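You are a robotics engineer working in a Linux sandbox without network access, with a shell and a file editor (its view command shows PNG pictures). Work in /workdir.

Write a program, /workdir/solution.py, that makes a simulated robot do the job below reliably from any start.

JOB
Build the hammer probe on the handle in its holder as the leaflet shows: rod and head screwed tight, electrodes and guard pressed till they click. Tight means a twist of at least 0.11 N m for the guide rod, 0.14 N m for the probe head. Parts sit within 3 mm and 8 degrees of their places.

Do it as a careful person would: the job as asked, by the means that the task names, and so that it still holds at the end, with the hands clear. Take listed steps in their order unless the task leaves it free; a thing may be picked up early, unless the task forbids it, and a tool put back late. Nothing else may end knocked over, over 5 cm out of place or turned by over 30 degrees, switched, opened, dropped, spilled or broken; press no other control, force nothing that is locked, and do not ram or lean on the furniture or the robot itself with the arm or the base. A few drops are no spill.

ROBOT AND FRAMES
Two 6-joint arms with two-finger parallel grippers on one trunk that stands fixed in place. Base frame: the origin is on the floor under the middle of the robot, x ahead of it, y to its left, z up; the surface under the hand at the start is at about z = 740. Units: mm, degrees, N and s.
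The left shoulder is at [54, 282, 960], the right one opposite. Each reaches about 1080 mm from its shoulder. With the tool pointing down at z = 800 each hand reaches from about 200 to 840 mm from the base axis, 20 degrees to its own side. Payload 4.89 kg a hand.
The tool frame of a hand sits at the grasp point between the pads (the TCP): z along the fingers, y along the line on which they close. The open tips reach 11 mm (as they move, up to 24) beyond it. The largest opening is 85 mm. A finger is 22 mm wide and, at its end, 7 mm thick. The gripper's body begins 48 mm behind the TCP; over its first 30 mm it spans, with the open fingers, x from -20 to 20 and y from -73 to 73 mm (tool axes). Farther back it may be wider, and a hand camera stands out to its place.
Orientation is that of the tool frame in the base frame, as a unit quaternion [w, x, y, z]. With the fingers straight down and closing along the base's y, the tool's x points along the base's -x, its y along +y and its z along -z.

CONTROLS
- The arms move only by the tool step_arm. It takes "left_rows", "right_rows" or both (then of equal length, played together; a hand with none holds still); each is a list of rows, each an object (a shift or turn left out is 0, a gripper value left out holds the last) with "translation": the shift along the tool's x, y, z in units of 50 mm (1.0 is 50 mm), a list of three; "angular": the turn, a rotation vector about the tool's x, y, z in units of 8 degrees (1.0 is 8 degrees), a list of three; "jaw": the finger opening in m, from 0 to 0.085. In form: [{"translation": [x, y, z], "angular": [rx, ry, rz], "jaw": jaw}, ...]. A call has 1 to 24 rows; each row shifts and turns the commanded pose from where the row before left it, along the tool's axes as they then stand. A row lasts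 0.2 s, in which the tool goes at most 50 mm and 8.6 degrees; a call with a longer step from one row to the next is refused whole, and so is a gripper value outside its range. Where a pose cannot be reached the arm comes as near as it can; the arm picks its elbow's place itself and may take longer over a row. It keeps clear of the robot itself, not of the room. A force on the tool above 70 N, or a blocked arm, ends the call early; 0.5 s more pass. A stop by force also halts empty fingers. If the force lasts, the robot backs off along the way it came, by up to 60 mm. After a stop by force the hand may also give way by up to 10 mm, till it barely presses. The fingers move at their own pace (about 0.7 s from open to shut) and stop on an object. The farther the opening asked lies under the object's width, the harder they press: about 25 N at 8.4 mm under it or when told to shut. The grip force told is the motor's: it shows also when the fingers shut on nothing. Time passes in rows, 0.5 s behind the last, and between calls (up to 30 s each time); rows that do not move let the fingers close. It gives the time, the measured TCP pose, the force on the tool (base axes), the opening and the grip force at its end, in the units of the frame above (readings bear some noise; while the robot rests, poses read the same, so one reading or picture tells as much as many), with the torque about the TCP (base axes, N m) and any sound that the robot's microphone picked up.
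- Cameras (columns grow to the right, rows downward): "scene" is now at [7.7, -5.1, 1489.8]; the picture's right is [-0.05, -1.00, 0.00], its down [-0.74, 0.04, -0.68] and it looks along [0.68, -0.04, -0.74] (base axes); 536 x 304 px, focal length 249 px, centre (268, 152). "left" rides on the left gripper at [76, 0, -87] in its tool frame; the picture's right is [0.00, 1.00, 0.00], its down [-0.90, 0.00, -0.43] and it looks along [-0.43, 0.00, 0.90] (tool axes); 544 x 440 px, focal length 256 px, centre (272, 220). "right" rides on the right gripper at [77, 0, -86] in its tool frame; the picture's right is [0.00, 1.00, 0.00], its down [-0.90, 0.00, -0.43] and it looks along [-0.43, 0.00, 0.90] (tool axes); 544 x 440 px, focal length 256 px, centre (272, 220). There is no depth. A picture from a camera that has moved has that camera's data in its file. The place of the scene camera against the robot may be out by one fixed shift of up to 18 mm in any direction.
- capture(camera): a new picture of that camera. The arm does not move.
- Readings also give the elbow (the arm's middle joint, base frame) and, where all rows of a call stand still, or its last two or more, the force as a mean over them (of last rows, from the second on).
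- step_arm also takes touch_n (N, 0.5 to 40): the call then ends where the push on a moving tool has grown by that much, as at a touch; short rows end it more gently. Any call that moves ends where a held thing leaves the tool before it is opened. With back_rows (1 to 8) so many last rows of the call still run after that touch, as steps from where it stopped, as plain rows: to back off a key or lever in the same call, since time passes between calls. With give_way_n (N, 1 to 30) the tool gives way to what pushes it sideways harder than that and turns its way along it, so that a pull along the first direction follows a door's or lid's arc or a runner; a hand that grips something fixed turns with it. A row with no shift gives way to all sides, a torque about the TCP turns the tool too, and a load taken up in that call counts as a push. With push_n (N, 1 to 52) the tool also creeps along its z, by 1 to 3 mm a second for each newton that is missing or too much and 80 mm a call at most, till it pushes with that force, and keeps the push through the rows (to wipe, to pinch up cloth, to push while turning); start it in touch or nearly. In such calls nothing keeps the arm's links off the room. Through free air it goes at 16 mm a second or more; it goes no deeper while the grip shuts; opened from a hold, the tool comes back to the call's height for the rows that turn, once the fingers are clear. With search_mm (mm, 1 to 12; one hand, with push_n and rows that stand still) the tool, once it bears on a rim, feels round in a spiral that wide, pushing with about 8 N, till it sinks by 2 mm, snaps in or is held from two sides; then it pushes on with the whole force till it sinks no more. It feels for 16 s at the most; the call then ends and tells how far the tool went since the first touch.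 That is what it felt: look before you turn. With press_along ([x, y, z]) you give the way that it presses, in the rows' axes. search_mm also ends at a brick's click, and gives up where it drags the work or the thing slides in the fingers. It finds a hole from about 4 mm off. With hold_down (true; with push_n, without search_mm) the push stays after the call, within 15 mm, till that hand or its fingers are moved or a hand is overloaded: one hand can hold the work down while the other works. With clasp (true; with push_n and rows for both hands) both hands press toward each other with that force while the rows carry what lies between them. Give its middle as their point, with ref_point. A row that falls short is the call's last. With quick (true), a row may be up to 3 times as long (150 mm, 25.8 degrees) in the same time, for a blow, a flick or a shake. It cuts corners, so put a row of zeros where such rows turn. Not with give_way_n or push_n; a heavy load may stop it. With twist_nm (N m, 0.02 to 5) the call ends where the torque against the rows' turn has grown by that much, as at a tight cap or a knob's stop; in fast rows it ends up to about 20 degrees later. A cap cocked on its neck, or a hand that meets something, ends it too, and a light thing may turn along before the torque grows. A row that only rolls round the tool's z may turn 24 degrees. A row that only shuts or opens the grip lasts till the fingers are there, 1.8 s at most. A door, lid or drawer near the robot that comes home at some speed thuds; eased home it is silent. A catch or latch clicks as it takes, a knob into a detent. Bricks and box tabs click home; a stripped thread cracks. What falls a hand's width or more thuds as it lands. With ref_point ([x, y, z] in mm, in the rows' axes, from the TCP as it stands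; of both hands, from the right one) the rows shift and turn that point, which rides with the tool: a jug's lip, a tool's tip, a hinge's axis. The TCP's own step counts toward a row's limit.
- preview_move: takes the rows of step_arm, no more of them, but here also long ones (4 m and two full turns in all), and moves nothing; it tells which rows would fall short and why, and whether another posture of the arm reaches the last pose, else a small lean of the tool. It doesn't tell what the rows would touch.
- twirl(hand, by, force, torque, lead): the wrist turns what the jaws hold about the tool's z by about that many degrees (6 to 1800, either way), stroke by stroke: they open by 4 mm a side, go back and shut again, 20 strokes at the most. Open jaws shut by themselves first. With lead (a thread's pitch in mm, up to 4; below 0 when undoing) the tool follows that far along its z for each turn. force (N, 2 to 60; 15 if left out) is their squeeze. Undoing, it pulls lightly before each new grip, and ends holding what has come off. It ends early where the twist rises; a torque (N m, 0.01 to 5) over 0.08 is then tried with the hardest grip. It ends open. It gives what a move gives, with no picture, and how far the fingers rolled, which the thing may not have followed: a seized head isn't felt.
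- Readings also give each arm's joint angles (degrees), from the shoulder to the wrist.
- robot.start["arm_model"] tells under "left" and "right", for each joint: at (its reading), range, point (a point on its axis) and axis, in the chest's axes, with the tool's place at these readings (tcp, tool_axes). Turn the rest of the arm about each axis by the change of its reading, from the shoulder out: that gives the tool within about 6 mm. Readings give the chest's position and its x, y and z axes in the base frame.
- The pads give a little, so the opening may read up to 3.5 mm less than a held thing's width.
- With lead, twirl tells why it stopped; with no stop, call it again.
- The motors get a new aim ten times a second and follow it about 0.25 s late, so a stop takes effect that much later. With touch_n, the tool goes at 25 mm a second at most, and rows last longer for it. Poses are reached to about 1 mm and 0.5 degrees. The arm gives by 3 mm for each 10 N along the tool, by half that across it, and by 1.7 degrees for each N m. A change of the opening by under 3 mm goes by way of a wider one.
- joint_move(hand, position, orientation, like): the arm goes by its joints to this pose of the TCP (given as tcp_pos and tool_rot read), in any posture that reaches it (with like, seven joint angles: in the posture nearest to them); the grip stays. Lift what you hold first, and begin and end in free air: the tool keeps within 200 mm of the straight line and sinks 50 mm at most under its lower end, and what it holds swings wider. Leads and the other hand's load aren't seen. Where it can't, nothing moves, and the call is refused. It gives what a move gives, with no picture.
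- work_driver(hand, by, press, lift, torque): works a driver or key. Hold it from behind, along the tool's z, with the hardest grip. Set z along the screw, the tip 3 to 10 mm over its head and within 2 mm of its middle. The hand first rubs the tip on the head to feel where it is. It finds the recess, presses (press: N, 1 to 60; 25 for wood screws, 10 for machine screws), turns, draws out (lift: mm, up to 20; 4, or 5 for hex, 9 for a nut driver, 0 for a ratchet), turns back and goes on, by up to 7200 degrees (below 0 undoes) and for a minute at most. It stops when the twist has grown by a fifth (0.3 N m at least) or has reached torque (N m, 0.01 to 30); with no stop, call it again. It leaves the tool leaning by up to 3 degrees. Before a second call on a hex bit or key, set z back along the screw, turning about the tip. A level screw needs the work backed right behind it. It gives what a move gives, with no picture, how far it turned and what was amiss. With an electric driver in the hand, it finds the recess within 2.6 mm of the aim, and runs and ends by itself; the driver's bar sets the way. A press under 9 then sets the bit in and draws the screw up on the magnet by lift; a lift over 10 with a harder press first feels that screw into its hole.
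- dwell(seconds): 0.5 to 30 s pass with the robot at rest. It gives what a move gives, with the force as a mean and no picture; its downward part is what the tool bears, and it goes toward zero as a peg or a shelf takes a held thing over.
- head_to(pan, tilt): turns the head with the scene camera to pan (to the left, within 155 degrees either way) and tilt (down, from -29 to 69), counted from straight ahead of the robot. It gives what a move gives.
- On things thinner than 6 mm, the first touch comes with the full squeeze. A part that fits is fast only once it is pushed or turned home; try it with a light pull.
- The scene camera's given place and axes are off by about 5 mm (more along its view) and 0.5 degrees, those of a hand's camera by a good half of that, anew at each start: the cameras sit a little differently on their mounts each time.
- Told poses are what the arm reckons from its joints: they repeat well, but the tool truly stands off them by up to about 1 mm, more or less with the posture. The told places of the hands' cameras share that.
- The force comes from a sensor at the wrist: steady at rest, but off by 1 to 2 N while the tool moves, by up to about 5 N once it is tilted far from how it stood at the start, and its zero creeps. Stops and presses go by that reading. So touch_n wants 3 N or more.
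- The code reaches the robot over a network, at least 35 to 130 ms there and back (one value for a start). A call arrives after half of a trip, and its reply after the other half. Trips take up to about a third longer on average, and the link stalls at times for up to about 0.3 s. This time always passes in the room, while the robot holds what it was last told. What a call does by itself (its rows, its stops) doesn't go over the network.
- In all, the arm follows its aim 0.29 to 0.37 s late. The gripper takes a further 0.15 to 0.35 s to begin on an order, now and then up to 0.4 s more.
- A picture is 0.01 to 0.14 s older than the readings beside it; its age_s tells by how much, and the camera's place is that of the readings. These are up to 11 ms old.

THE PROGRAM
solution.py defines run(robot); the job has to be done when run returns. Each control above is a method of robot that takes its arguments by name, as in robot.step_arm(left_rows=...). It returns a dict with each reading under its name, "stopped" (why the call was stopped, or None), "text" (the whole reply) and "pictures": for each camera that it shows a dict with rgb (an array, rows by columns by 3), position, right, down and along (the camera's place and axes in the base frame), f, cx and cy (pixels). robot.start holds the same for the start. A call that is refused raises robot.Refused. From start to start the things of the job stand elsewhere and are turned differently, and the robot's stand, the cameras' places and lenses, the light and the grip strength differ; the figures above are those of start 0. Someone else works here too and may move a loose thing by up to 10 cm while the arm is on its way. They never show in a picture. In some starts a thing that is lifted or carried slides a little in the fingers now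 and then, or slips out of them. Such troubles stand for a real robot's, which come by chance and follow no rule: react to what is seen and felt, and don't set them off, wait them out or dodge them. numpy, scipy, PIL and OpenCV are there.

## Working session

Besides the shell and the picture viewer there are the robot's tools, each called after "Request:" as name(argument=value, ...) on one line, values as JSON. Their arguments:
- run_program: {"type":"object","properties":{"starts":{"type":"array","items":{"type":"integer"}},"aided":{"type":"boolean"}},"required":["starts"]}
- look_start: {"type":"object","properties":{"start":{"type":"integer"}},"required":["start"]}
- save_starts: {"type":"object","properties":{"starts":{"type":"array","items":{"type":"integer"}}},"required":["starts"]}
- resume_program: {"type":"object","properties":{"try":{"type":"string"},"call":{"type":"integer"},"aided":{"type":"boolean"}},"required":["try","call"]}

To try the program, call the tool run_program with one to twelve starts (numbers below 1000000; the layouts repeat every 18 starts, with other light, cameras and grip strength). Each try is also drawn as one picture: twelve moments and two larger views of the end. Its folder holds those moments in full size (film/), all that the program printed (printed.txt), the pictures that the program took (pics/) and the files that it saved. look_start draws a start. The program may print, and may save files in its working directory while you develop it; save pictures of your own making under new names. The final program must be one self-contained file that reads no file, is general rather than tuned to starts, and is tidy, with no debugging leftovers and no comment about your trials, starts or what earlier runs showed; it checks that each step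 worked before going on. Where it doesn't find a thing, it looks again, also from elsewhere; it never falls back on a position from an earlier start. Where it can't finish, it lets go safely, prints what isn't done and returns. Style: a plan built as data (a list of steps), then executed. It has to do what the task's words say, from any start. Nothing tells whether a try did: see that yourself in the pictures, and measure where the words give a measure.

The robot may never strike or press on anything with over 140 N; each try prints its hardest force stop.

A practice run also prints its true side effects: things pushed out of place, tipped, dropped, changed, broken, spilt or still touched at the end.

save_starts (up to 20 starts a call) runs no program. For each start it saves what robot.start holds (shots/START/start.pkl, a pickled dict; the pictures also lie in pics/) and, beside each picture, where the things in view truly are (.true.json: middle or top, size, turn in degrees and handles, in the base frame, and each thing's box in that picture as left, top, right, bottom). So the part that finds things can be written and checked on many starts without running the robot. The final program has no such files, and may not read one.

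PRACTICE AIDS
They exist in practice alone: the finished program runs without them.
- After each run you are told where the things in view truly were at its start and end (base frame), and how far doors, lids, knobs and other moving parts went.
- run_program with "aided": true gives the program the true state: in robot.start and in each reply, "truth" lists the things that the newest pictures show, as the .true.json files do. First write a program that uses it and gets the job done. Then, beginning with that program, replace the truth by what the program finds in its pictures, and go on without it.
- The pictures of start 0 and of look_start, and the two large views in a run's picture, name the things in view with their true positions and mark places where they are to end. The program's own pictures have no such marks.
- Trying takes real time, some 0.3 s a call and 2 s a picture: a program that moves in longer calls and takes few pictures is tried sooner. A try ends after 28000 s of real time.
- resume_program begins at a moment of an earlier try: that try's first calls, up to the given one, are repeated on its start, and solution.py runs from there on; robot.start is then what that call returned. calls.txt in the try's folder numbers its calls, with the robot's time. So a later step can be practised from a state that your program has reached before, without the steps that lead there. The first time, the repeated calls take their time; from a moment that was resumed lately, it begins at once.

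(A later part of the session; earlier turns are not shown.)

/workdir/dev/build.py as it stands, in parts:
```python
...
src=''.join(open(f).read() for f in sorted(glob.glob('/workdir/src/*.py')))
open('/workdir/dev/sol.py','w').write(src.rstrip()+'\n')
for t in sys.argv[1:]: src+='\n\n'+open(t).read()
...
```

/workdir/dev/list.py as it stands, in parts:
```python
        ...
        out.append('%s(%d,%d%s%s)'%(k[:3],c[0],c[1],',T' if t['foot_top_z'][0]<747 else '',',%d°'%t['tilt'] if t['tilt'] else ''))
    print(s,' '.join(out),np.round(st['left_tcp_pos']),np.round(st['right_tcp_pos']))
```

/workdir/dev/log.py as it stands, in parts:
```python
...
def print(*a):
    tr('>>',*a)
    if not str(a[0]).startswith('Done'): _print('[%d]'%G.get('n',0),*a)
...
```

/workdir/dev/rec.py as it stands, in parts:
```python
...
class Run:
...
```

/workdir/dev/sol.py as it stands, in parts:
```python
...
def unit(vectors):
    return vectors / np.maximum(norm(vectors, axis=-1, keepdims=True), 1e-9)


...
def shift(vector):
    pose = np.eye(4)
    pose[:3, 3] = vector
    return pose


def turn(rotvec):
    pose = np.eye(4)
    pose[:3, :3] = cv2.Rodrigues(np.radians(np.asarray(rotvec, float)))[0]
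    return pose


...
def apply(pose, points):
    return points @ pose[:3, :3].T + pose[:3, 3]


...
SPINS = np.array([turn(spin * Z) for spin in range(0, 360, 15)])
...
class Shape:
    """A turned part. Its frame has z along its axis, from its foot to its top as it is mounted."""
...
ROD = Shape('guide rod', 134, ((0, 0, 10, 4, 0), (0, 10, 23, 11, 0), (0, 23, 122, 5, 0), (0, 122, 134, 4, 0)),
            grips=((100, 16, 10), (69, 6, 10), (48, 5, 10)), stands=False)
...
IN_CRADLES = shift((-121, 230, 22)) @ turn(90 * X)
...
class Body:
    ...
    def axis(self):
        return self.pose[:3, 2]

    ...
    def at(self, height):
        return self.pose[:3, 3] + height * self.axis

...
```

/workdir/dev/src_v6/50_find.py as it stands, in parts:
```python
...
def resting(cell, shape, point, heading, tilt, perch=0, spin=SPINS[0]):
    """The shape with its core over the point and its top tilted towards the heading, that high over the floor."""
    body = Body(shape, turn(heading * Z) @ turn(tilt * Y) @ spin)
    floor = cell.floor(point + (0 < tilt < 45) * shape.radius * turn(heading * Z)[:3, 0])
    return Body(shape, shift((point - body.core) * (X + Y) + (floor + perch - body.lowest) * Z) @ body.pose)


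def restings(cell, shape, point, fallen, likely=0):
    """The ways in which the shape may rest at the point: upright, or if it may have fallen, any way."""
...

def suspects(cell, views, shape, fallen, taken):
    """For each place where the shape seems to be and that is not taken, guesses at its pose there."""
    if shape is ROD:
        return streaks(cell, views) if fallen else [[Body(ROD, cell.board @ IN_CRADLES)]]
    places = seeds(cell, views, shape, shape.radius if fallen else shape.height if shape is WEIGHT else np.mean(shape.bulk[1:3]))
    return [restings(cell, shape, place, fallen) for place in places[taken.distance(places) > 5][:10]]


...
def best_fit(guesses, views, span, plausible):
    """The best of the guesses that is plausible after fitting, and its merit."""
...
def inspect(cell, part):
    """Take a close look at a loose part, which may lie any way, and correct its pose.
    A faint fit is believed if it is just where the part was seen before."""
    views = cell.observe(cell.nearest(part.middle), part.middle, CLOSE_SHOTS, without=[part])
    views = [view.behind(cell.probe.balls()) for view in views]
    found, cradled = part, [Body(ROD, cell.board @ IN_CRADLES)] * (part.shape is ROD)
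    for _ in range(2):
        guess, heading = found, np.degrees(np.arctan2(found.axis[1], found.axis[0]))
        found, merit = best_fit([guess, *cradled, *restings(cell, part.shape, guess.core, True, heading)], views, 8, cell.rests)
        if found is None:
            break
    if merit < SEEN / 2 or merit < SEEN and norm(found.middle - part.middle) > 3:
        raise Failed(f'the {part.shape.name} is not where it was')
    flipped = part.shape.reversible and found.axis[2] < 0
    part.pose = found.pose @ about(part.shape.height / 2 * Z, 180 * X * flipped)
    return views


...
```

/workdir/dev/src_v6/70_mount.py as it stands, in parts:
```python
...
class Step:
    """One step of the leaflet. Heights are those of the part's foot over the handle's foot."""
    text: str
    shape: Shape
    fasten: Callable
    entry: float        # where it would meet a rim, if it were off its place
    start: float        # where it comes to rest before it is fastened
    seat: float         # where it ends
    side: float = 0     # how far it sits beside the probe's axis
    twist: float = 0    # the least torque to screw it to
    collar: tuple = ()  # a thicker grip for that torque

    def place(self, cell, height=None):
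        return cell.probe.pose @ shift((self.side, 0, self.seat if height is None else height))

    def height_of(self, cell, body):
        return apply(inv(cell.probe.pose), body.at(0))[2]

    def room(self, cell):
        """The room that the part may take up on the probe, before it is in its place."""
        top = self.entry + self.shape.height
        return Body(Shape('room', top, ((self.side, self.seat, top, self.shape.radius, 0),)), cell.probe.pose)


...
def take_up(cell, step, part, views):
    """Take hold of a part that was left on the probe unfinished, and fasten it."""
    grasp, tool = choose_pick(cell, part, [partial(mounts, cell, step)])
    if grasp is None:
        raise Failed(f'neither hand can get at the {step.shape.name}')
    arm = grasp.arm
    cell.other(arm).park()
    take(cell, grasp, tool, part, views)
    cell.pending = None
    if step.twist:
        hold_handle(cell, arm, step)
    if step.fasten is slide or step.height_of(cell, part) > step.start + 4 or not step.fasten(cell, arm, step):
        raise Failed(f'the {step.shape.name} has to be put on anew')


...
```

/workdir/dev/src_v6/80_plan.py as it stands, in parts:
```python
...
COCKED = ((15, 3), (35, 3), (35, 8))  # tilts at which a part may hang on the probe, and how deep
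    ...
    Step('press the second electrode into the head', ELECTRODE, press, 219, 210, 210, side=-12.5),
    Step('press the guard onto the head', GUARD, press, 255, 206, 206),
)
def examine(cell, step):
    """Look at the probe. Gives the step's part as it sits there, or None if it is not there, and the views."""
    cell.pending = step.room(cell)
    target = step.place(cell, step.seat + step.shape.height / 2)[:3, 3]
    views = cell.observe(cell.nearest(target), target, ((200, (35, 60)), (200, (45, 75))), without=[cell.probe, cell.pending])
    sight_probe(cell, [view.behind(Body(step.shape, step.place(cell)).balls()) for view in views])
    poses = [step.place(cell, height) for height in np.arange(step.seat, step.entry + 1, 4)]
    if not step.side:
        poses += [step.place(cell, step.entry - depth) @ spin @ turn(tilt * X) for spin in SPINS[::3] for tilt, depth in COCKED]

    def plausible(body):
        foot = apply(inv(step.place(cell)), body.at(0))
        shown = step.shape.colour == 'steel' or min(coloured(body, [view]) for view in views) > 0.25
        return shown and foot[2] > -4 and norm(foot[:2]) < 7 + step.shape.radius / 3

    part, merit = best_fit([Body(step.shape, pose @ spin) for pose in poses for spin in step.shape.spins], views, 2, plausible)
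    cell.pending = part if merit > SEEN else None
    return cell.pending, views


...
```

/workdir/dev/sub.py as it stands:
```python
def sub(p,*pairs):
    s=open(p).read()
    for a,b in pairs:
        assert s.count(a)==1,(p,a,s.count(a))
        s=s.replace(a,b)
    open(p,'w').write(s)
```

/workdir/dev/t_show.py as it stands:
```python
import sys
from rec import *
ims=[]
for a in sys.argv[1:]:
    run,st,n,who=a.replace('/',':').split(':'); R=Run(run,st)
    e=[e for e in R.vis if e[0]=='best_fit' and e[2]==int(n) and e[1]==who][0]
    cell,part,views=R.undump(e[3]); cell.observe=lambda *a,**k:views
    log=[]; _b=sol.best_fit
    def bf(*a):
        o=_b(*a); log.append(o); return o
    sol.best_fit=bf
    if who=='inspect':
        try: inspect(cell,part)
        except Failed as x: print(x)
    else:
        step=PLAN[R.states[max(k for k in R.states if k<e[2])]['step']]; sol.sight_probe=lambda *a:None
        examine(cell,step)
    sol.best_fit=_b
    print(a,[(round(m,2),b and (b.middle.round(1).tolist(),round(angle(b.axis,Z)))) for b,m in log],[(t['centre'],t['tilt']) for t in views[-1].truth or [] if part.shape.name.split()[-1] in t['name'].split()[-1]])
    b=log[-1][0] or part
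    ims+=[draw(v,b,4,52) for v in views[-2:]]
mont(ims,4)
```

View /tmp/m.png

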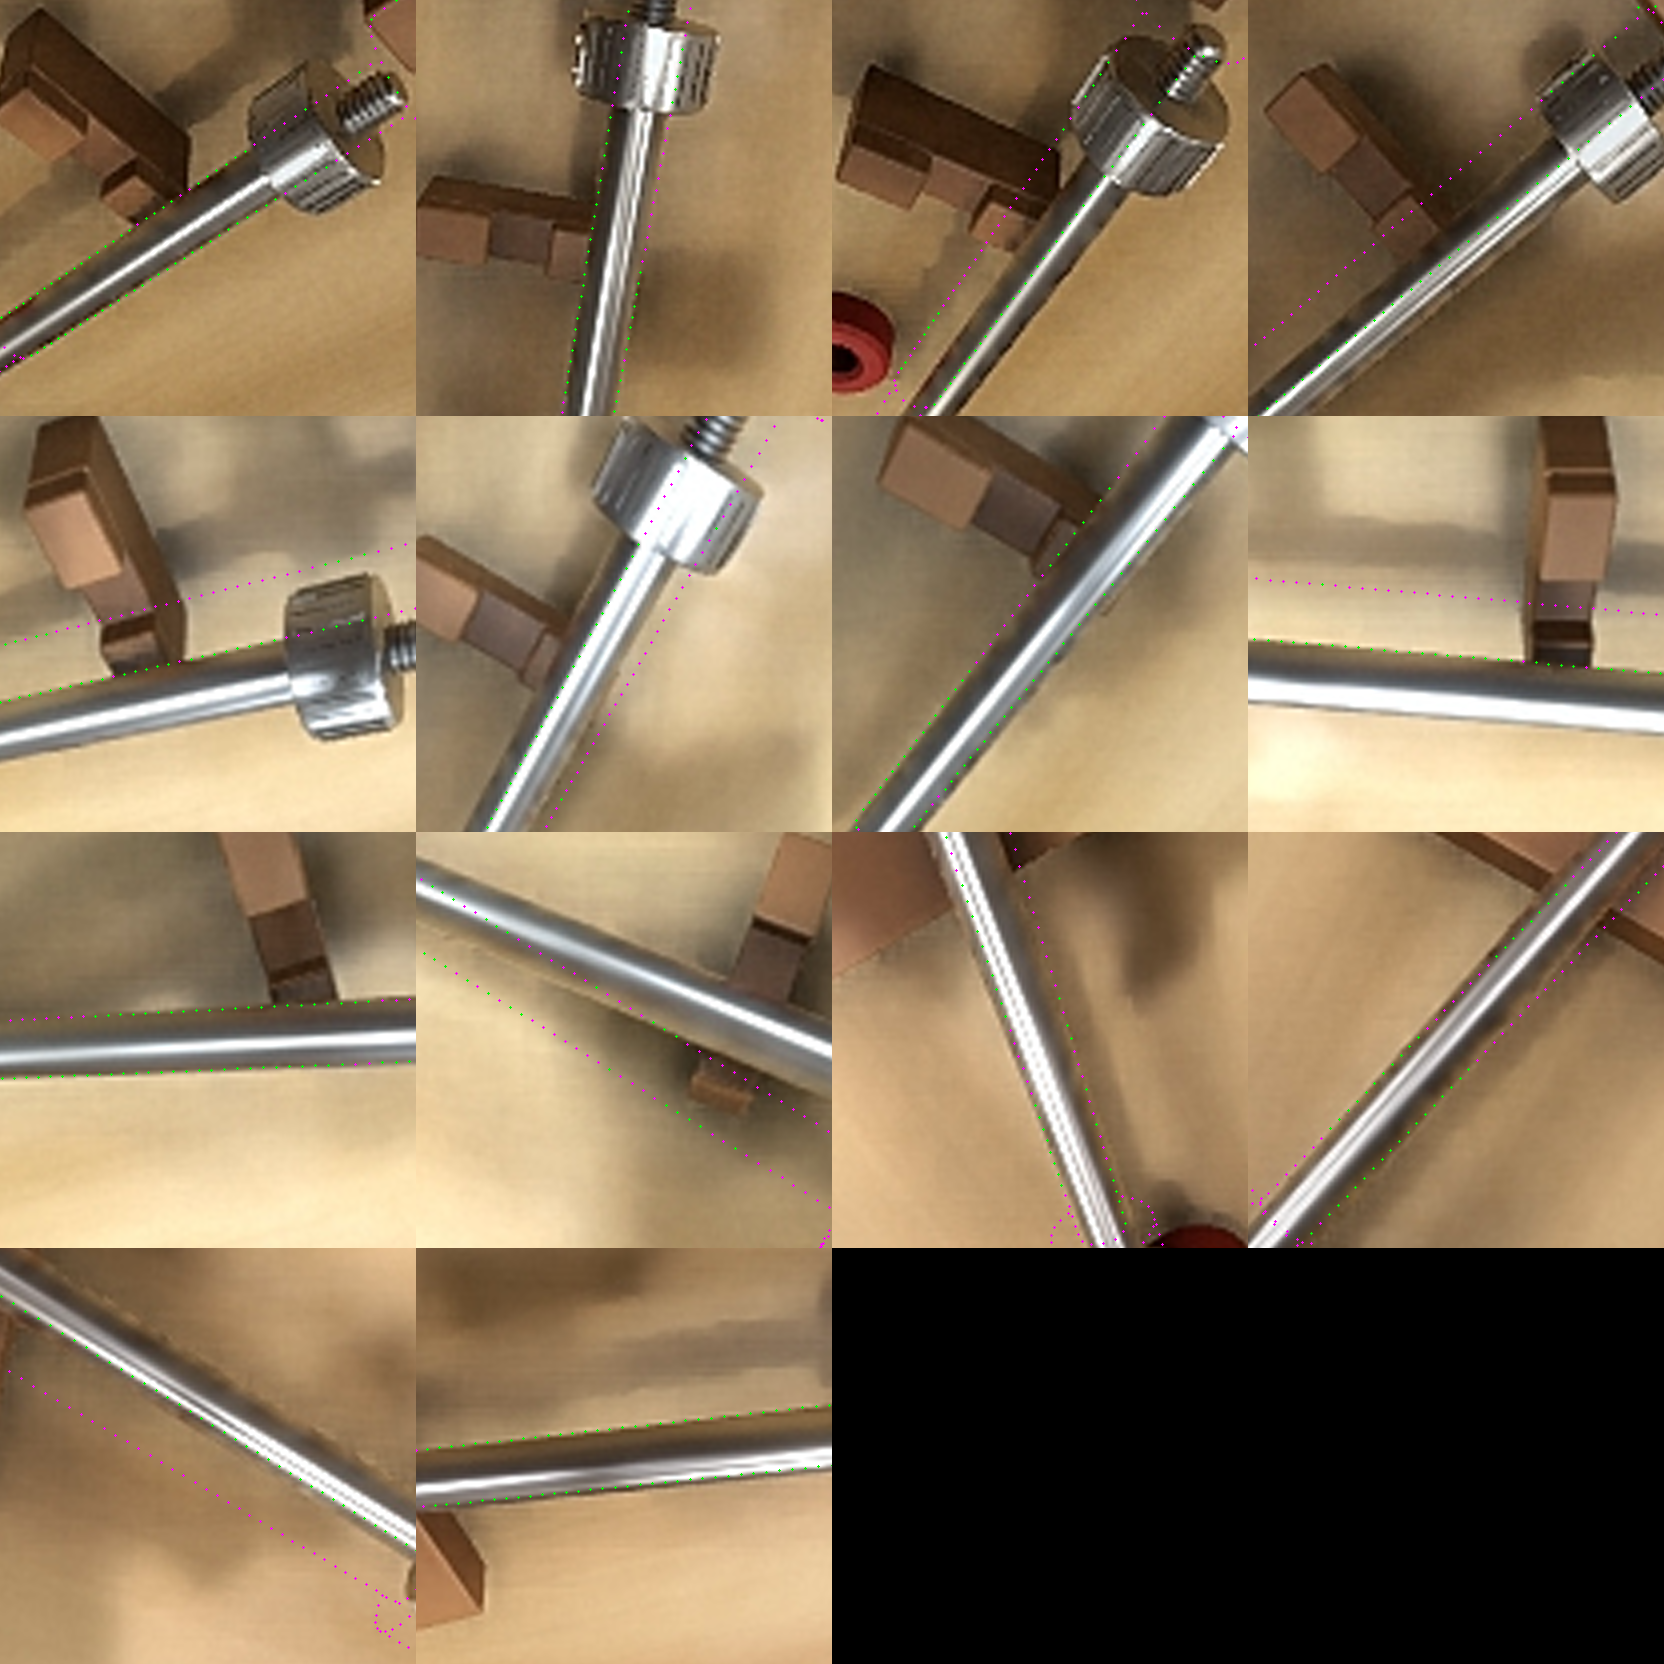

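```bash
cd /workdir && cat > /tmp/p1.py <<'EOF'
import sys; sys.path.insert(0,'/workdir/dev')
from sub import sub
sub('/workdir/src/50_find.py',
('''def suspects(cell''','''def proppings(cell, rod):
    """The ways in which the rod may lie along its line: in its cradles, or propped up on anything."""
    heading, level = np.degrees(np.arctan2(rod.axis[1], rod.axis[0])), unit(rod.axis * (X + Y))
    ways = itertools.product(range(-42, 43, 14), (0, 180), range(72, 109, 6), range(0, 25, 6))
    return [Body(ROD, cell.board @ IN_CRADLES),
            *(resting(cell, ROD, rod.core + along * level, heading + flip, tilt, perch) for along, flip, tilt, perch in ways)]


def suspects(cell'''),
('''    found, cradled = part, [Body(ROD, cell.board @ IN_CRADLES)] * (part.shape is ROD)
    for _ in range(2):
        guess, heading = found, np.degrees(np.arctan2(found.axis[1], found.axis[0]))
        found, merit = best_fit([guess, *cradled, *restings(cell, part.shape, guess.core, True, heading)], views, 8, cell.rests)
''','''    found = part
    for _ in range(2):
        heading = np.degrees(np.arctan2(found.axis[1], found.axis[0]))
        rivals = restings(cell, part.shape, found.core, True, heading) + (proppings(cell, found) if part.shape is ROD else [])
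        found, merit = best_fit([found, *rivals], views, 8, cell.rests)
'''))
EOF
python /tmp/p1.py && python dev/build.py && time dev/py dev/t_show.py 029/100:73:inspect 029/100:129:inspect 029/102:93:inspect 029/102:137:inspect 029/102:190:inspect 029/96:86:inspect 029/96:105:inspect 029/102:118:inspect 029/102:162:inspect 029/102:216:inspect 2>&1 | sed 's/np.float64//g' | cut -c1-170
```

```text
029/100:73:inspect [((0.47), ([607.9, 39.7, 776.2], 90)), ((0.47), ([607.9, 39.7, 776.2], 90))] [([608.0, 39.0, 777.0], 90), ([792.0, -112.0, 771.0], 0)]
029/100:129:inspect [((0.49), ([608.8, 39.9, 776.2], 91)), ((0.49), ([608.8, 39.9, 776.2], 91))] [([609.0, 39.0, 777.0], 90), ([792.0, -112.0, 771.0], 0), ([561.0, -131.0
029/102:93:inspect [((0.32), ([606.5, 183.4, 773.0], 93)), ((0.41), ([604.8, 184.7, 775.2], 96))] [([604.0, 185.0, 776.0], 97), ([562.0, 52.0, 771.0], 0)]
029/102:137:inspect [((0.46), ([601.0, 185.4, 777.0], 90)), ((0.46), ([601.0, 185.4, 777.0], 90))] [([601.0, 185.0, 777.0], 90), ([562.0, 52.0, 771.0], 0), ([696.0, 149.0
029/102:190:inspect [((0.16), ([604.8, 186.1, 759.3], 94)), ((0.2), ([606.8, 184.4, 761.1], 97))] [([600.0, 183.0, 773.0], 108), ([562.0, 52.0, 771.0], 0), ([696.0, 149.0
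029/96:86:inspect [((0.27), ([638.8, -81.4, 770.6], 92)), ((0.31), ([644.1, -78.8, 754.4], 90))] [([641.0, -83.0, 770.0], 92), ([810.0, -202.0, 771.0], 0)]
029/96:105:inspect [((0.39), ([640.6, -81.6, 770.3], 92)), ((0.4), ([640.6, -81.6, 770.3], 92))] [([641.0, -83.0, 770.0], 92)]
029/102:118:inspect [((0.32), ([600.5, 186.8, 777.4], 96)), ((0.46), ([601.4, 185.6, 775.3], 91))] [([601.0, 185.0, 777.0], 90), ([696.0, 149.0, 771.0], 0)]
029/102:162:inspect [((0.39), ([600.4, 184.5, 773.0], 108)), ((0.4), ([600.4, 184.5, 773.0], 108))] [([600.0, 184.0, 773.0], 108), ([696.0, 149.0, 771.0], 0)]
029/102:216:inspect [((0.26), ([600.3, 182.8, 772.1], 103)), ((0.29), ([604.8, 185.7, 768.1], 103))] [([600.0, 183.0, 773.0], 108), ([562.0, 52.0, 771.0], 0), ([696.0, 14
real	1m25.833s
user	1m25.374s
sys	0m0.397s
```

```bash
cd /workdir && time timeout 570 dev/py dev/t_re.py inspect 029 2>&1 | tail -40
```

```text
029/100:73 guide rod old 34.4(0.24) new 1.1
029/100:73 guide rod old 25.3(0.28) new 1.1
029/100:101 guide rod old 25.1(0.27) new 1.0
029/100:101 guide rod old 25.1(0.27) new 1.1
029/100:129 guide rod old 25.0(0.23) new 1.3
029/100:129 guide rod old 20.6(0.27) new 1.3
029/102:93 guide rod old 28.5(0.20) new 1.2
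029/102:93 guide rod old 32.8(0.21) new 3.8
029/102:118 guide rod old 39.2(0.18) new 1.9
029/102:118 guide rod old 39.2(0.18) new 1.9
029/102:137 guide rod old 22.1(0.25) new 0.4
029/102:137 guide rod old 22.2(0.26) new 0.4
029/102:162 guide rod old 39.1(0.12) new 0.7
029/102:162 guide rod old 39.2(0.12) new 0.7
029/102:190 guide rod old 15.0(0.16) new 13.8
029/102:190 guide rod old 13.6(0.21) new 11.7
029/102:216 guide rod old 13.2(0.14) new 7.3
029/102:216 guide rod old 14.7(0.13) new 6.0
029/96:86 guide rod old 28.2(0.19) new 16.4
029/96:86 guide rod old 12.6(0.18) new 2.7
029/96:105 guide rod old 16.3(0.28) new 1.5
029/96:105 guide rod old 16.3(0.28) new 3.2
029/96:291 buffer old 8.5(0.05) new 1.5
298
real	5m38.443s
user	10m45.199s
sys	0m2.404s
```

```bash
cd /workdir && dev/py dev/t_show.py 029/102:660:examine 2>&1 | sed 's/np.float64//g' | cut -c1-250; tail -40 runs/029_start102/printed.txt | cut -c1-200
```

```text
Traceback (most recent call last):
  File "/workdir/dev/t_show.py", line 6, in <module>
    e=[e for e in R.vis if e[0]=='best_fit' and e[2]==int(n) and e[1]==who][0]
      ~~~~~~~~~~~~~~~~~~~~~~~~~~~~~~~~~~~~~~~~~~~~~~~~~~~~~~~~~~~~~~~~~~~~~^^^
IndexError: list index out of range
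[49] FAULT guide rod [-106.  107.  103.]
[51] Setback (screw the guide rod into the handle): the guide rod slipped out of the left hand
[98] Setback (screw the guide rod into the handle): the guide rod has moved
[118] Setback (screw the guide rod into the handle): the guide rod is not where it was
[142] Setback (screw the guide rod into the handle): there was no room to get at the guide rod
[169] Setback (screw the guide rod into the handle): the left hand did not get hold of the guide rod
[195] Setback (screw the guide rod into the handle): the guide rod has moved
[602] FAULT electrode [ -7.  10. 299.]
[604] Setback (press the second electrode into the head): the electrode slipped out of the left hand
[652] FAULT guard [  6. -19. 307.]
[654] Setback (press the guard onto the head): the guard slipped out of the right hand
[656] Setback (press the guard onto the head): the right arm was stopped: out of reach
[690] Setback (press the guard onto the head): the guard is nowhere to be seen
[724] Setback (press the guard onto the head): the guard is nowhere to be seen
[758] Setback (press the guard onto the head): the guard is nowhere to be seen
[792] Setback (press the guard onto the head): the guard is nowhere to be seen
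[826] Setback (press the guard onto the head): the guard is nowhere to be seen
[860] Setback (press the guard onto the head): the guard is nowhere to be seen
[894] Setback (press the guard onto the head): the guard is nowhere to be seen
[930] Setback (press the guard onto the head): the guard is nowhere to be seen
[931] Not done: press the guard onto the head
sim 1793 real 2842 cpu 236 calls 931
```

View /tmp/m.png

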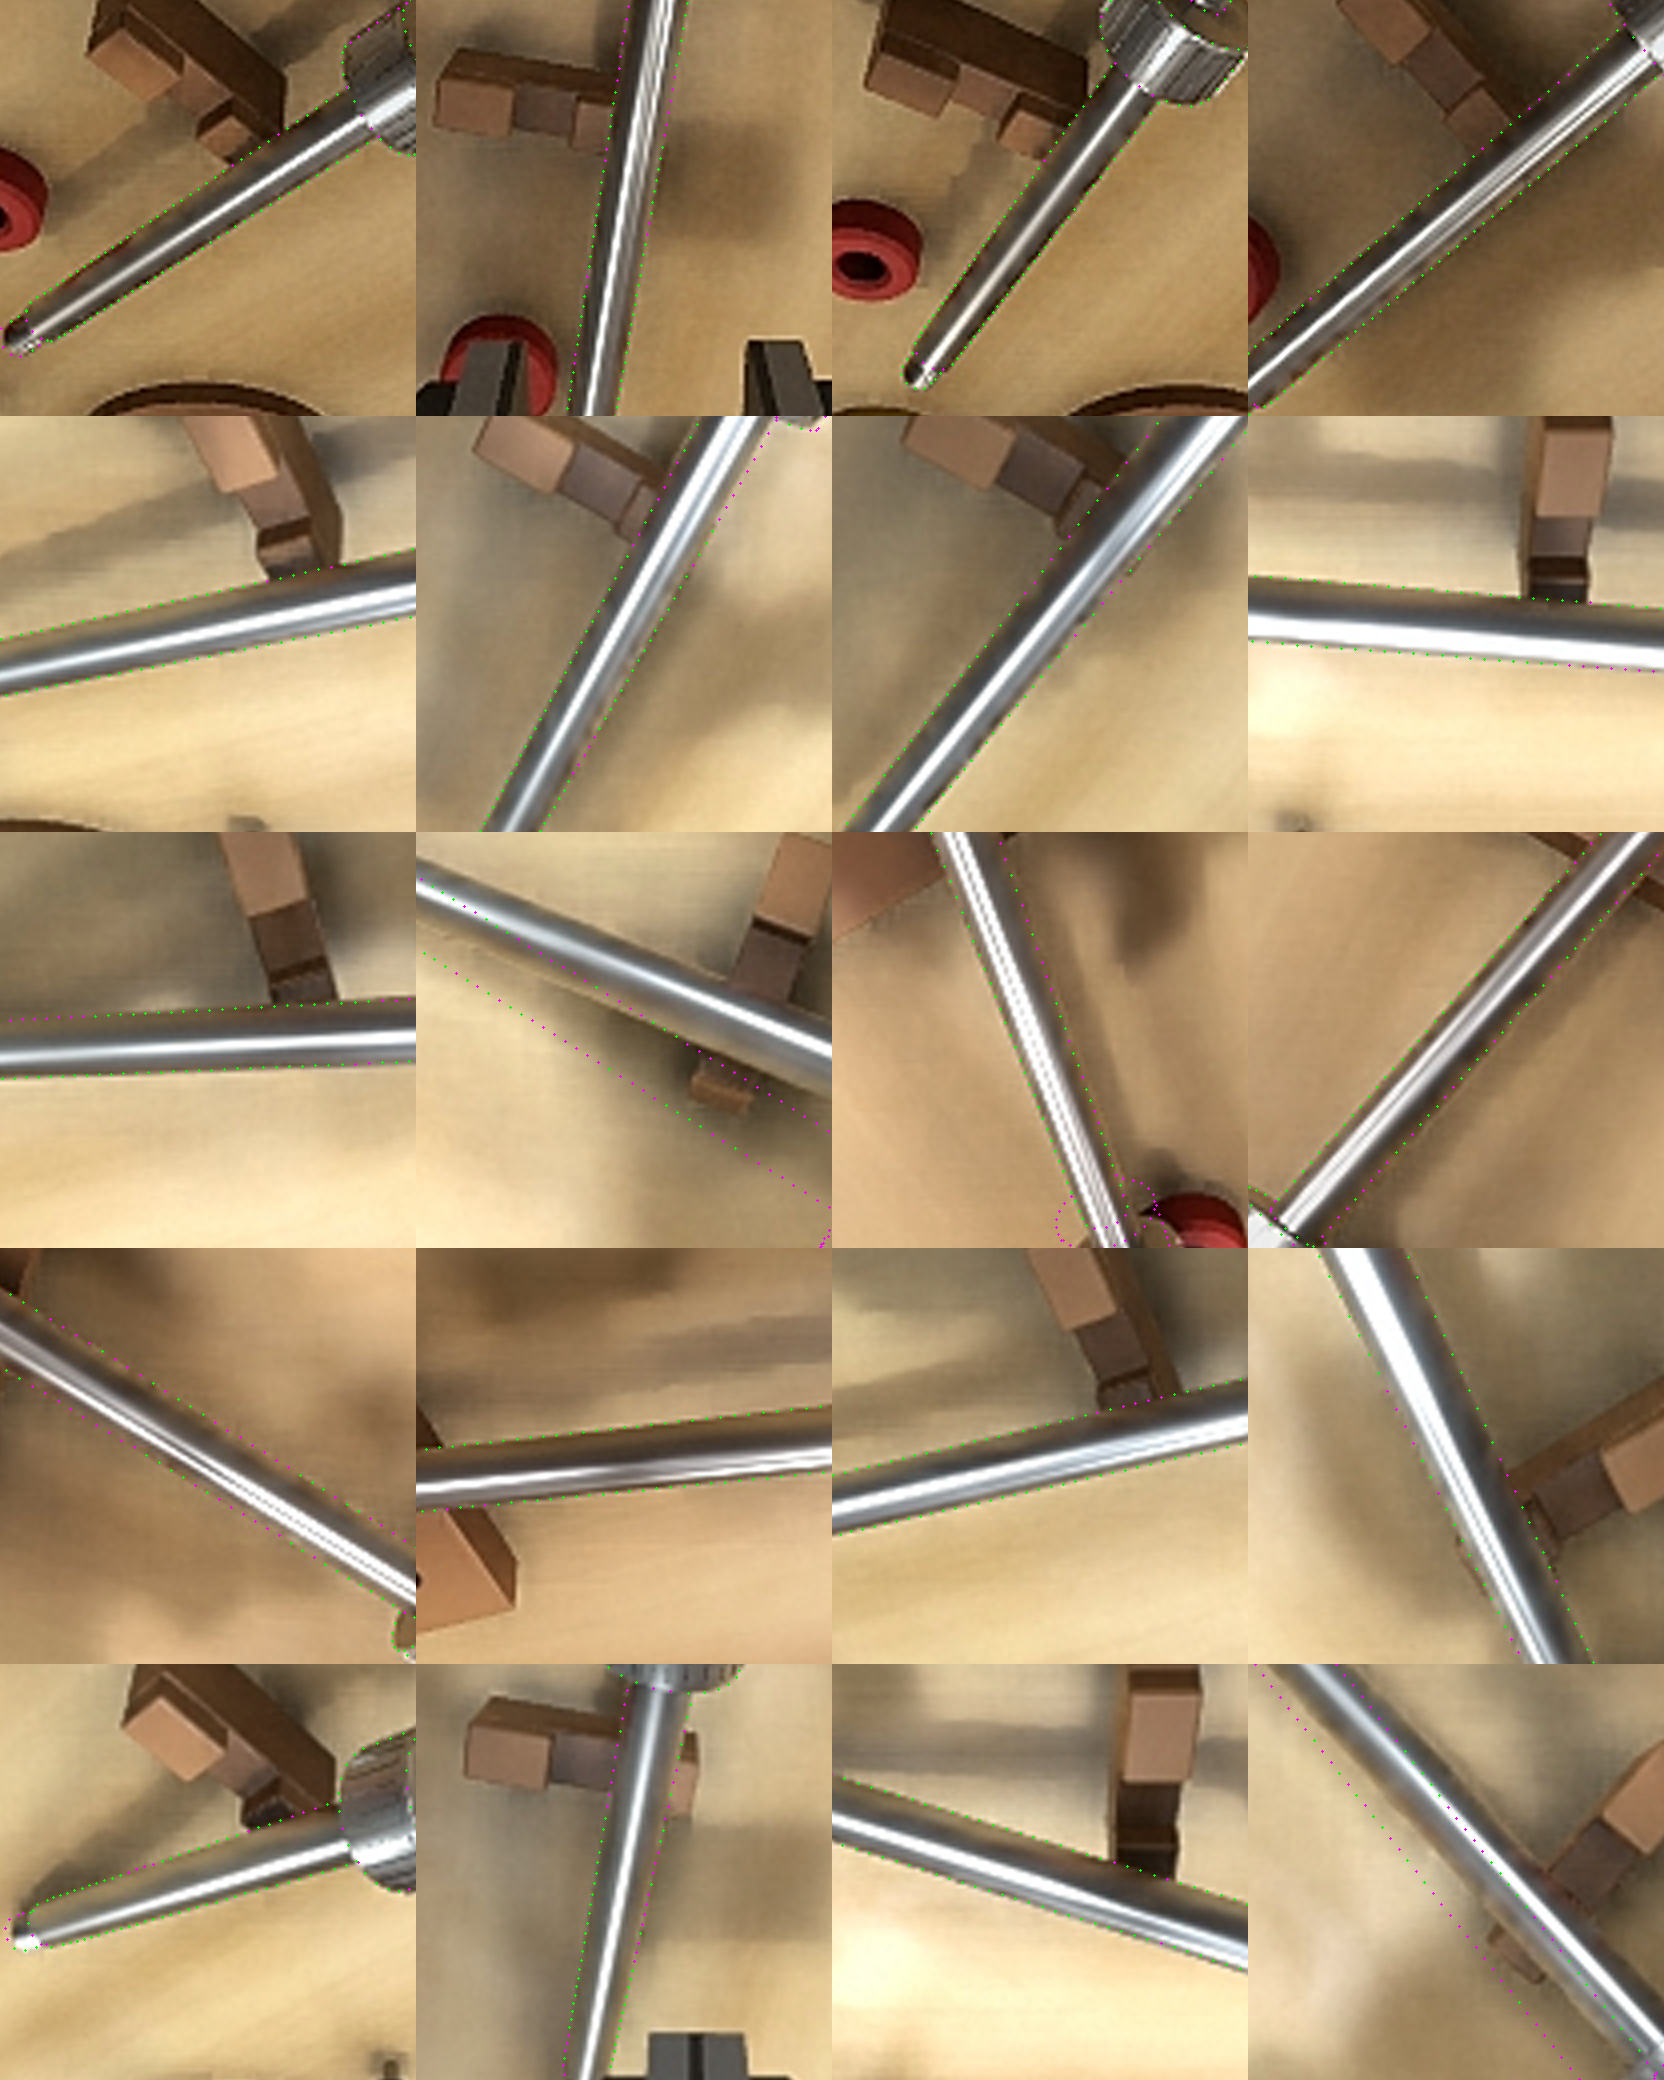

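```bash
cd /workdir && cat > /tmp/q.py <<'EOF'
from rec import *
R=Run('029','102')
print([(e[1],e[2]) for e in R.vis if e[0]=='best_fit' and e[2]>650 and e[1]=='examine'])
for n,k,a,o in R.rec:
    if 650<=n<=660: print(n,k,{kk:(len(v) if isinstance(v,list) else v) for kk,v in a.items()},o.get('stopped'),np.round(o.get('right_tcp_pos',0)), (o.get('text') or '')[:300].replace('\n',' | ') if n in(655,656) else '')
EOF
cp /tmp/q.py dev/q.py; dev/py dev/q.py
```

```text
[('examine', 661), ('examine', 695), ('examine', 729), ('examine', 763), ('examine', 797), ('examine', 831), ('examine', 865), ('examine', 900)]
650 step_arm {'right_rows': 5} None [815.  14. 878.] 
651 step_arm {'right_rows': 10} None [ 729.   23. 1069.] 
652 step_arm {'right_rows': 2} None [ 716.   61. 1076.] 
653 step_arm {'right_rows': 1} None [ 716.   61. 1076.] 
654 step_arm {'right_rows': 1} None [ 716.   61. 1076.] 
655 step_arm {'right_rows': 1} None [ 716.   61. 1076.] t: 1262.9 | left_tcp_pos: [480.8, 380.6, 1029.4] | left_tool_rot: [0.0, -0.001, 1.0, 0.0] | left_ft_force: [0.2, -0.1, 0.2] | left_mean force: [0.58, -0.01, 0.08] | left_ft_torque: [0.0, 0.03, 0.02] | left_finger_gap: 29.7 | left_grip_force: 0.0 | left_joint angles: [-13.1, -10.3, 0.0, 116.1, 105.8, 90.0, -13.1] | le
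656 step_arm {'right_rows': 7} None [ 716.   60. 1140.] t: 1265.0 | left_tcp_pos: [480.8, 380.6, 1029.4] | left_tool_rot: [0.0, -0.001, 1.0, 0.0] | left_ft_force: [0.5, 0.1, 0.1] | left_ft_torque: [-0.03, 0.07, 0.01] | left_finger_gap: 29.7 | left_grip_force: 0.0 | left_joint angles: [-13.1, -10.3, 0.0, 116.1, 105.8, 90.0, -13.1] | left_elbow: [-13.1, 396.0, 1378.0] | rig
657 step_arm {'right_rows': 17} None [ 480. -380. 1031.] 
658 step_arm {'left_rows': 12} None [ 480. -380. 1031.] 
659 capture {'camera': 'left'} None 0 
660 step_arm {'left_rows': 8} None [ 480. -380. 1031.] 
```

```bash
cd /workdir && dev/py dev/t_show.py 029/102:661:examine 029/102:695:examine 029/102:729:examine 029/102:763:examine 2>&1 | sed 's/np.float64//g' | cut -c1-250; cat >> dev/q.py <<'EOF'
print(R.by[656][3]['text'][-900:])
EOF
dev/py dev/q.py | tail -12
```

```text
029/102:661:examine [((0.04), ([712.1, 78.1, 983.7], 3))] [([733.0, 65.0, 980.0], 17)]
029/102:695:examine [((0.08), ([710.3, 81.0, 990.3], 6))] [([733.0, 65.0, 980.0], 17)]
029/102:729:examine [((0.08), ([712.5, 81.7, 988.1], 4))] [([733.0, 65.0, 980.0], 17)]
029/102:763:examine [((0.04), ([708.9, 80.2, 1012.3], 4))] [([733.0, 65.0, 980.0], 17)]
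right_tool_rot: [0.004, -0.318, 0.948, 0.0]
right_ft_force: [0.1, 0.2, 0.6]
right_ft_torque: [-0.1, 0.05, -0.01]
right_finger_gap: 68.9
right_grip_force: 0.1
right_joint angles: [26.7, 57.7, 0.0, 2.5, 60.7, 90.0, -10.4]
right_elbow: [378.0, -251.9, 1187.0]
right hand out of reach, approached as far as the arm can: row 7 (row 7: joint 3 at its end (1 is at the shoulder); short by 10.0 mm and 0.0 degrees)
right joints allow a turn about the tool's z of: [180.0, -160.0]
chest position: [0.0, 0.0, 959.9]
chest axes: [[1.0, 0.0, 0.0], [0.0, 1.0, 0.0], [0.0, 0.0, 1.0]]
head pan, tilt: [1.3, 47.4]
```

View /tmp/m.png

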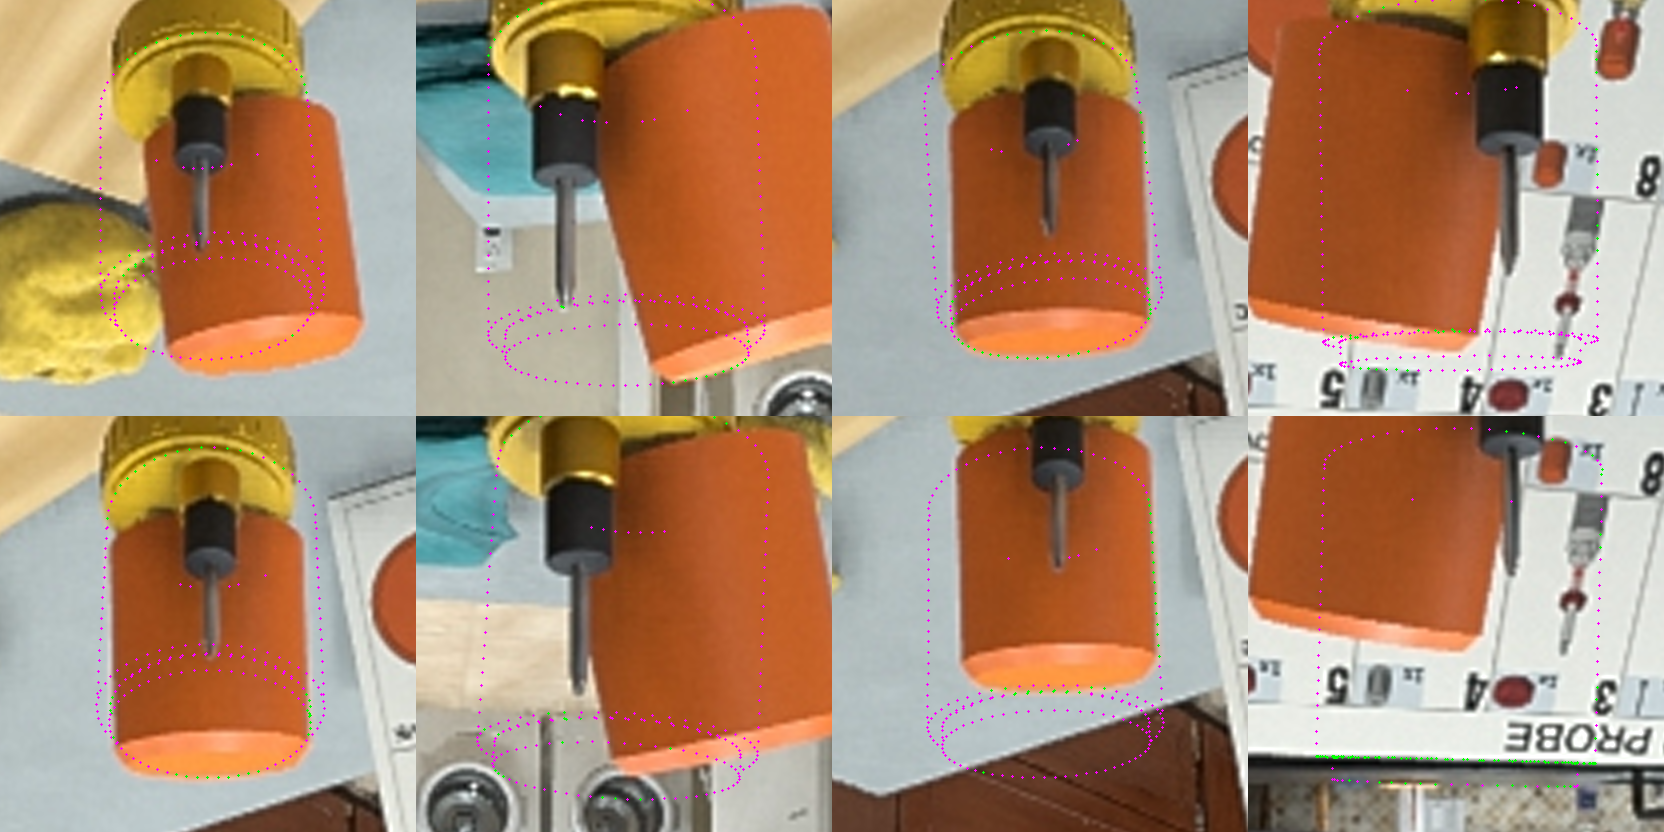

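```bash
cd /workdir && cat > /tmp/p2.py <<'EOF'
import sys; sys.path.insert(0,'/workdir/dev')
from sub import sub
sub('/workdir/src/70_mount.py',
('''    collar: tuple = ()  # a thicker grip for that torque
''','''    collar: tuple = ()  # a thicker grip for that torque
    hang: float = 0     # how far beside its place it may hang, if it falls onto the probe
'''),
('''        return Body(Shape('room', top, ((self.side, self.seat, top, self.shape.radius, 0),)), cell.probe.pose)
''','''        return Body(Shape('room', top, ((self.side, self.seat, top, self.shape.radius + self.hang, 0),)), cell.probe.pose)
'''),
('''    if step.fasten is slide or step.height_of(cell, part) > step.start + 4 or not step.fasten(cell, arm, step):
''','''    foot = apply(inv(step.place(cell, step.start)), part.at(0))
    if step.fasten is slide or max(norm(foot[:2]), foot[2]) > 4 or not step.fasten(cell, arm, step):
'''))
sub('/workdir/src/80_plan.py',
("GUARD, press, 255, 206, 206),","GUARD, press, 255, 206, 206, hang=18),"),
('''for tilt, depth in COCKED]
''','''for tilt, depth in COCKED]
    if step.hang:
        poses += [step.place(cell, step.seat + up) @ spin @ shift(-step.hang * out * Y) @ turn(tilt * X)
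                  for spin, up, out, tilt in itertools.product(SPINS, (0, 12), (0.7, 1.1), (0, 15))]
'''),
("norm(foot[:2]) < 7 + step.shape.radius / 3","norm(foot[:2]) < 7 + step.shape.radius / 3 + step.hang"),
("foot[2] > -4 and","foot[2] > -4 - step.hang / 3 and"))
EOF
python /tmp/p2.py && python dev/build.py && time dev/py dev/t_show.py 029/102:661:examine 029/102:695:examine 029/102:729:examine 029/102:763:examine 029/102:797:examine 029/102:831:examine 2>&1 | sed 's/np.float64//g' | cut -c1-250
```

```text
029/102:661:examine [((0.4), ([733.1, 64.7, 980.4], 17))] [([733.0, 65.0, 980.0], 17)]
029/102:695:examine [((0.36), ([733.0, 65.2, 980.4], 17))] [([733.0, 65.0, 980.0], 17)]
029/102:729:examine [((0.39), ([732.9, 64.8, 980.2], 16))] [([733.0, 65.0, 980.0], 17)]
029/102:763:examine [((0.37), ([732.9, 65.0, 980.4], 17))] [([733.0, 65.0, 980.0], 17)]
029/102:797:examine [((0.43), ([732.9, 64.7, 980.2], 17))] [([733.0, 65.0, 980.0], 17)]
029/102:831:examine [((0.41), ([733.0, 65.1, 980.4], 17))] [([733.0, 65.0, 980.0], 17)]
real	0m13.259s
user	0m13.045s
sys	0m0.242s
```

```bash
cd /workdir && cat dev/log.py dev/fault.py; grep -l -i resume dev/*.py; sed -n 650,662p runs/029_start102/calls.txt | cut -c1-150
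```

```text
# ---- dev logging trailer
import pickle,time,sys,traceback,builtins,os
TR=[]; REC=[]; VIS=[]; G={}
def tr(*a):
    TR.append('%d %.0f '%(G.get('n',0),G.get('t',0))+' '.join(str(x) for x in a))
def r1(x): return np.round(np.asarray(x,float),1).tolist()
_print=builtins.print
def print(*a):
    tr('>>',*a)
    if not str(a[0]).startswith('Done'): _print('[%d]'%G.get('n',0),*a)
NAMES={'guide rod':'guide rod','buffer':'rubber buffer','slide weight':'slide weight','probe head':'probe head','electrode':'electrode','guard':'electrode guard','handle':'probe handle'}
def truth_err(body):
    T=[t for t in G.get('truth',{}).values() if t['name']==NAMES.get(body.shape.name,'probe handle')]
    if not T: return ''
    mid=body.at(39) if body.shape.name=='probe' else body.middle
    t=min(T,key=lambda t:norm(mid-t['centre']))
    return 'err%s tilt %.0f/%s yaw %.0f/%s'%(r1(mid-t['centre']),angle(body.axis,Z),t['tilt'],np.degrees(np.arctan2(body.pose[1,0],body.pose[0,0])),t['yaw'])
class Rec:
    def __init__(s,r): s.r=r; s.start=G.get('start',r.start); s.Refused=r.Refused
    def __getattr__(s,k):
        def f(**a):
            G['n']=G.get('n',0)+1
            try: o=getattr(s.r,k)(**a)
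            except s.r.Refused as e: tr('REFUSED',k,e); raise
            G['t']=o.get('t',G.get('t',0))
            if o.get('truth'):
                names={t['name'] for t in o['truth']}
                old={kk:t for kk,t in G.get('truth',{}).items() if t['name'] not in names}
                G['truth']={**old,**{(t['name'],i):t for i,t in enumerate(o['truth'])}} if k=='capture' else G.get('truth',{})
            oo={kk:v for kk,v in o.items() if kk!='pictures'}
            if k=='capture':
                pic=dict(o['pictures'][a['camera']]); pic['rgb']=cv2.imencode('.jpg',pic['rgb'],[cv2.IMWRITE_JPEG_QUALITY,98,cv2.IMWRITE_JPEG_SAMPLING_FACTOR,cv2.IMWRITE_JPEG_SAMPLING_FACTOR_444])[1]; oo['pic']=pic
                o['pictures'][a['camera']]['idx']=G['n']
            REC.append((G['n'],k,a,oo))
            if k=='step_arm':
                h='left' if 'left_rows' in a else 'right'; rows=a[h+'_rows']
                heard=[l for l in o['text'].splitlines() if l.startswith('heard')]
                oth='right' if h=='left' else 'left'
                tr('  ',h[0],len(rows),{kk:v for kk,v in a.items() if not kk.endswith('_rows')} or '',('jaw %.1f'%(rows[0]['jaw']*1000)) if 'jaw' in rows[0] else '',
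                   'p',r1(o[h+'_tcp_pos']),'F',r1(o[h+'_ft_force']),'Tz',o[h+'_ft_torque'][2],'oF',r1(o[oth+'_ft_force']),o[oth+'_ft_torque'][2],'gap',o[h+'_finger_gap'],o[h+'_grip_force'],(o['stopped'] or '')[:60],*heard)
            return o
        return f
_vi=View.__init__
def _vinit(s,picture,arm): _vi(s,picture,arm); s.idx=picture.get('idx')
View.__init__=_vinit
def dump(x):
    if isinstance(x,View): return ('view',x.idx,x.arm.name,x.arm.mount.copy(),x.screens.astype(np.float32))
    if isinstance(x,Body): return ('body',tuple(getattr(x.shape,f) for f in x.shape.__dataclass_fields__),x.pose.copy())
    if isinstance(x,(list,tuple)): return [dump(y) for y in x]
    if isinstance(x,Cell): return ('cell',x.board.copy(),dump(x.probe),dump(x.loose))
    if isinstance(x,Shape): return ('shape',x.name)
    if isinstance(x,(Arm,Grasp)) or callable(x): return None
    return x
_refine=refine
def refine(body,views,*a,**k):
    out,score=_refine(body,views,*a,**k); who=sys._getframe(1).f_code.co_name
    if who not in('best_fit',):
        VIS.append(('refine',who,G['n'],dump([body,views]),a,k,dump(out),score))
        tr('refine',who,body.shape.name,[v.idx for v in views],'score %.2f'%score,'moved',r1(out.middle-body.middle),'%.1f'%angle(out.axis,body.axis),truth_err(out))
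    return out,score
_best=best_fit
def best_fit(guesses,views,span,ok):
    b,m=_best(guesses,views,span,ok); cell=views[0].arm.cell
    if sys._getframe(1).f_code.co_name!='find_parts':
        VIS.append(('best_fit',sys._getframe(1).f_code.co_name,G['n'],dump([cell,guesses[0],views]),span,{},dump(b),m))
        tr('best_fit' if sys._getframe(1).f_code.co_name=='inspect' else 'refine examine',guesses[0].shape.name,[v.idx for v in views],'merit %.2f'%m,b and truth_err(b))
    return b,m
_fp=find_parts
def find_parts(cell,views,shapes):
    VIS.append(('find_parts','',G['n'],dump([cell,views,shapes])))
    o=_fp(cell,views,shapes)
    for b in cell.loose: tr('found',b.shape.name,r1(b.middle),truth_err(b))
    tr('missing',[s.name for s in o]); return o
def _wrap(name,show=lambda *a:''):
    f=globals()[name]
    def g(*a,**k):
        tr(name,show(*a)); o=f(*a,**k)
        if isinstance(o,(bool,float,np.floating)) or name=='twist': tr(name,'->',np.round(np.asarray(o,float),2))
        return o
    globals()[name]=g
for _n in('survey','find_station','inspect','set_down','hand_over','hold_handle','watch','tighten','examine','stand_back','twist','let_go','holds','take_up','press'):
    if _n in globals(): _wrap(_n)
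_wrap('take',lambda c,g,*a:(g.arm.name,g.shape.name,g.height,g.lean,g.offset,g.play))
_co=carry_out
def carry_out(cell,step,*a):
    tr('=====',step.text)
    G.setdefault('states',{})[G.get('n',0)]=dict(step=[s.text for s in PLAN].index(step.text),cell=dump(cell),mounts=[x.mount.copy() for x in cell.arms])
    return _co(cell,step,*a)
def undump(x,views=None):
    if isinstance(x,tuple) and x[0]=='body':
        known={s.name:s for s in(HANDLE,ROD,BUFFER,WEIGHT,HEAD,ELECTRODE,GUARD)}
        return Body(known.get(x[1][0]) or Shape(*x[1]),x[2])
    if isinstance(x,list): return [undump(y) for y in x]
    return x
_run=run
def run(robot):
    t0=time.time()
    try:
        if 'prepare' in globals(): prepare(Rec(robot))
        if not G.get('skip'): _run(Rec(robot))
    except Exception: _print(traceback.format_exc()[-900:]); tr(traceback.format_exc())
    finally:
        open('trace.txt','w').write('\n'.join(TR)+'\n')
        pickle.dump(dict(rec=REC,vis=VIS,states=G.get('states'),start={k:v for k,v in robot.start.items() if k!='pictures'}),open('rec.pkl','wb'))
        _print('sim %.0f real %.0f cpu %.0f calls %d'%(G.get('t',0),time.time()-t0,time.process_time(),G.get('n',0)))
# ---- dev fault injector: lets go of a carried part at a random moment
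F=dict(rng=None,plan={},count=0)
_play=Arm.play
def _fplay(arm,rows,**o):
    if F['rng'] is None: F['rng']=np.random.default_rng(int(arm.cell.readings['pictures'].get('scene',next(iter(arm.cell.readings['pictures'].values())))['rgb'].sum())%100000)
    key=G.get('step')
    if arm.load and not o and 'jaw' not in rows[0] and not arm.cell.other(arm).grasp:
        if key not in F['plan']: F['plan'][key]=int(F['rng'].integers(0,7)) if F['rng'].random()<CHANCE.get(arm.load.shape.name,0.4) else -1
        F['plan'][key]-=1
        if F['plan'][key]==-1:
            k=int(F['rng'].integers(1,len(rows)+1)); _play(arm,rows[:k]); w=arm.grasp.width
            _print('[%d] FAULT'%G['n'],arm.load.shape.name,np.round(apply(inv(arm.cell.board),arm.held.middle)))
            tr('FAULT',arm.load.shape.name)
            _play(arm,[{'jaw':(w+6)/1000}]); _play(arm,[{'jaw':(w-arm.grasp.shape.squeeze)/1000}])
            rows=rows[k:]
    return _play(arm,rows,**o)
Arm.play=_fplay
_co2=carry_out
def carry_out(cell,step,*a):
    G['step']=step.text
    return _co2(cell,step,*a)
CHANCE={'guide rod':0.7,'buffer':0.25,'electrode':0.6}
650 1253.9 s step_arm
651 1256.7 s step_arm
652 1257.9 s step_arm
653 1259.9 s step_arm
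654 1261.4 s step_arm
655 1262.9 s step_arm
656 1265.0 s step_arm
657 1269.2 s step_arm
658 1272.4 s step_arm
659 1272.4 s capture
660 1274.9 s step_arm
661 1275.0 s capture
662 1277.9 s step_arm
```

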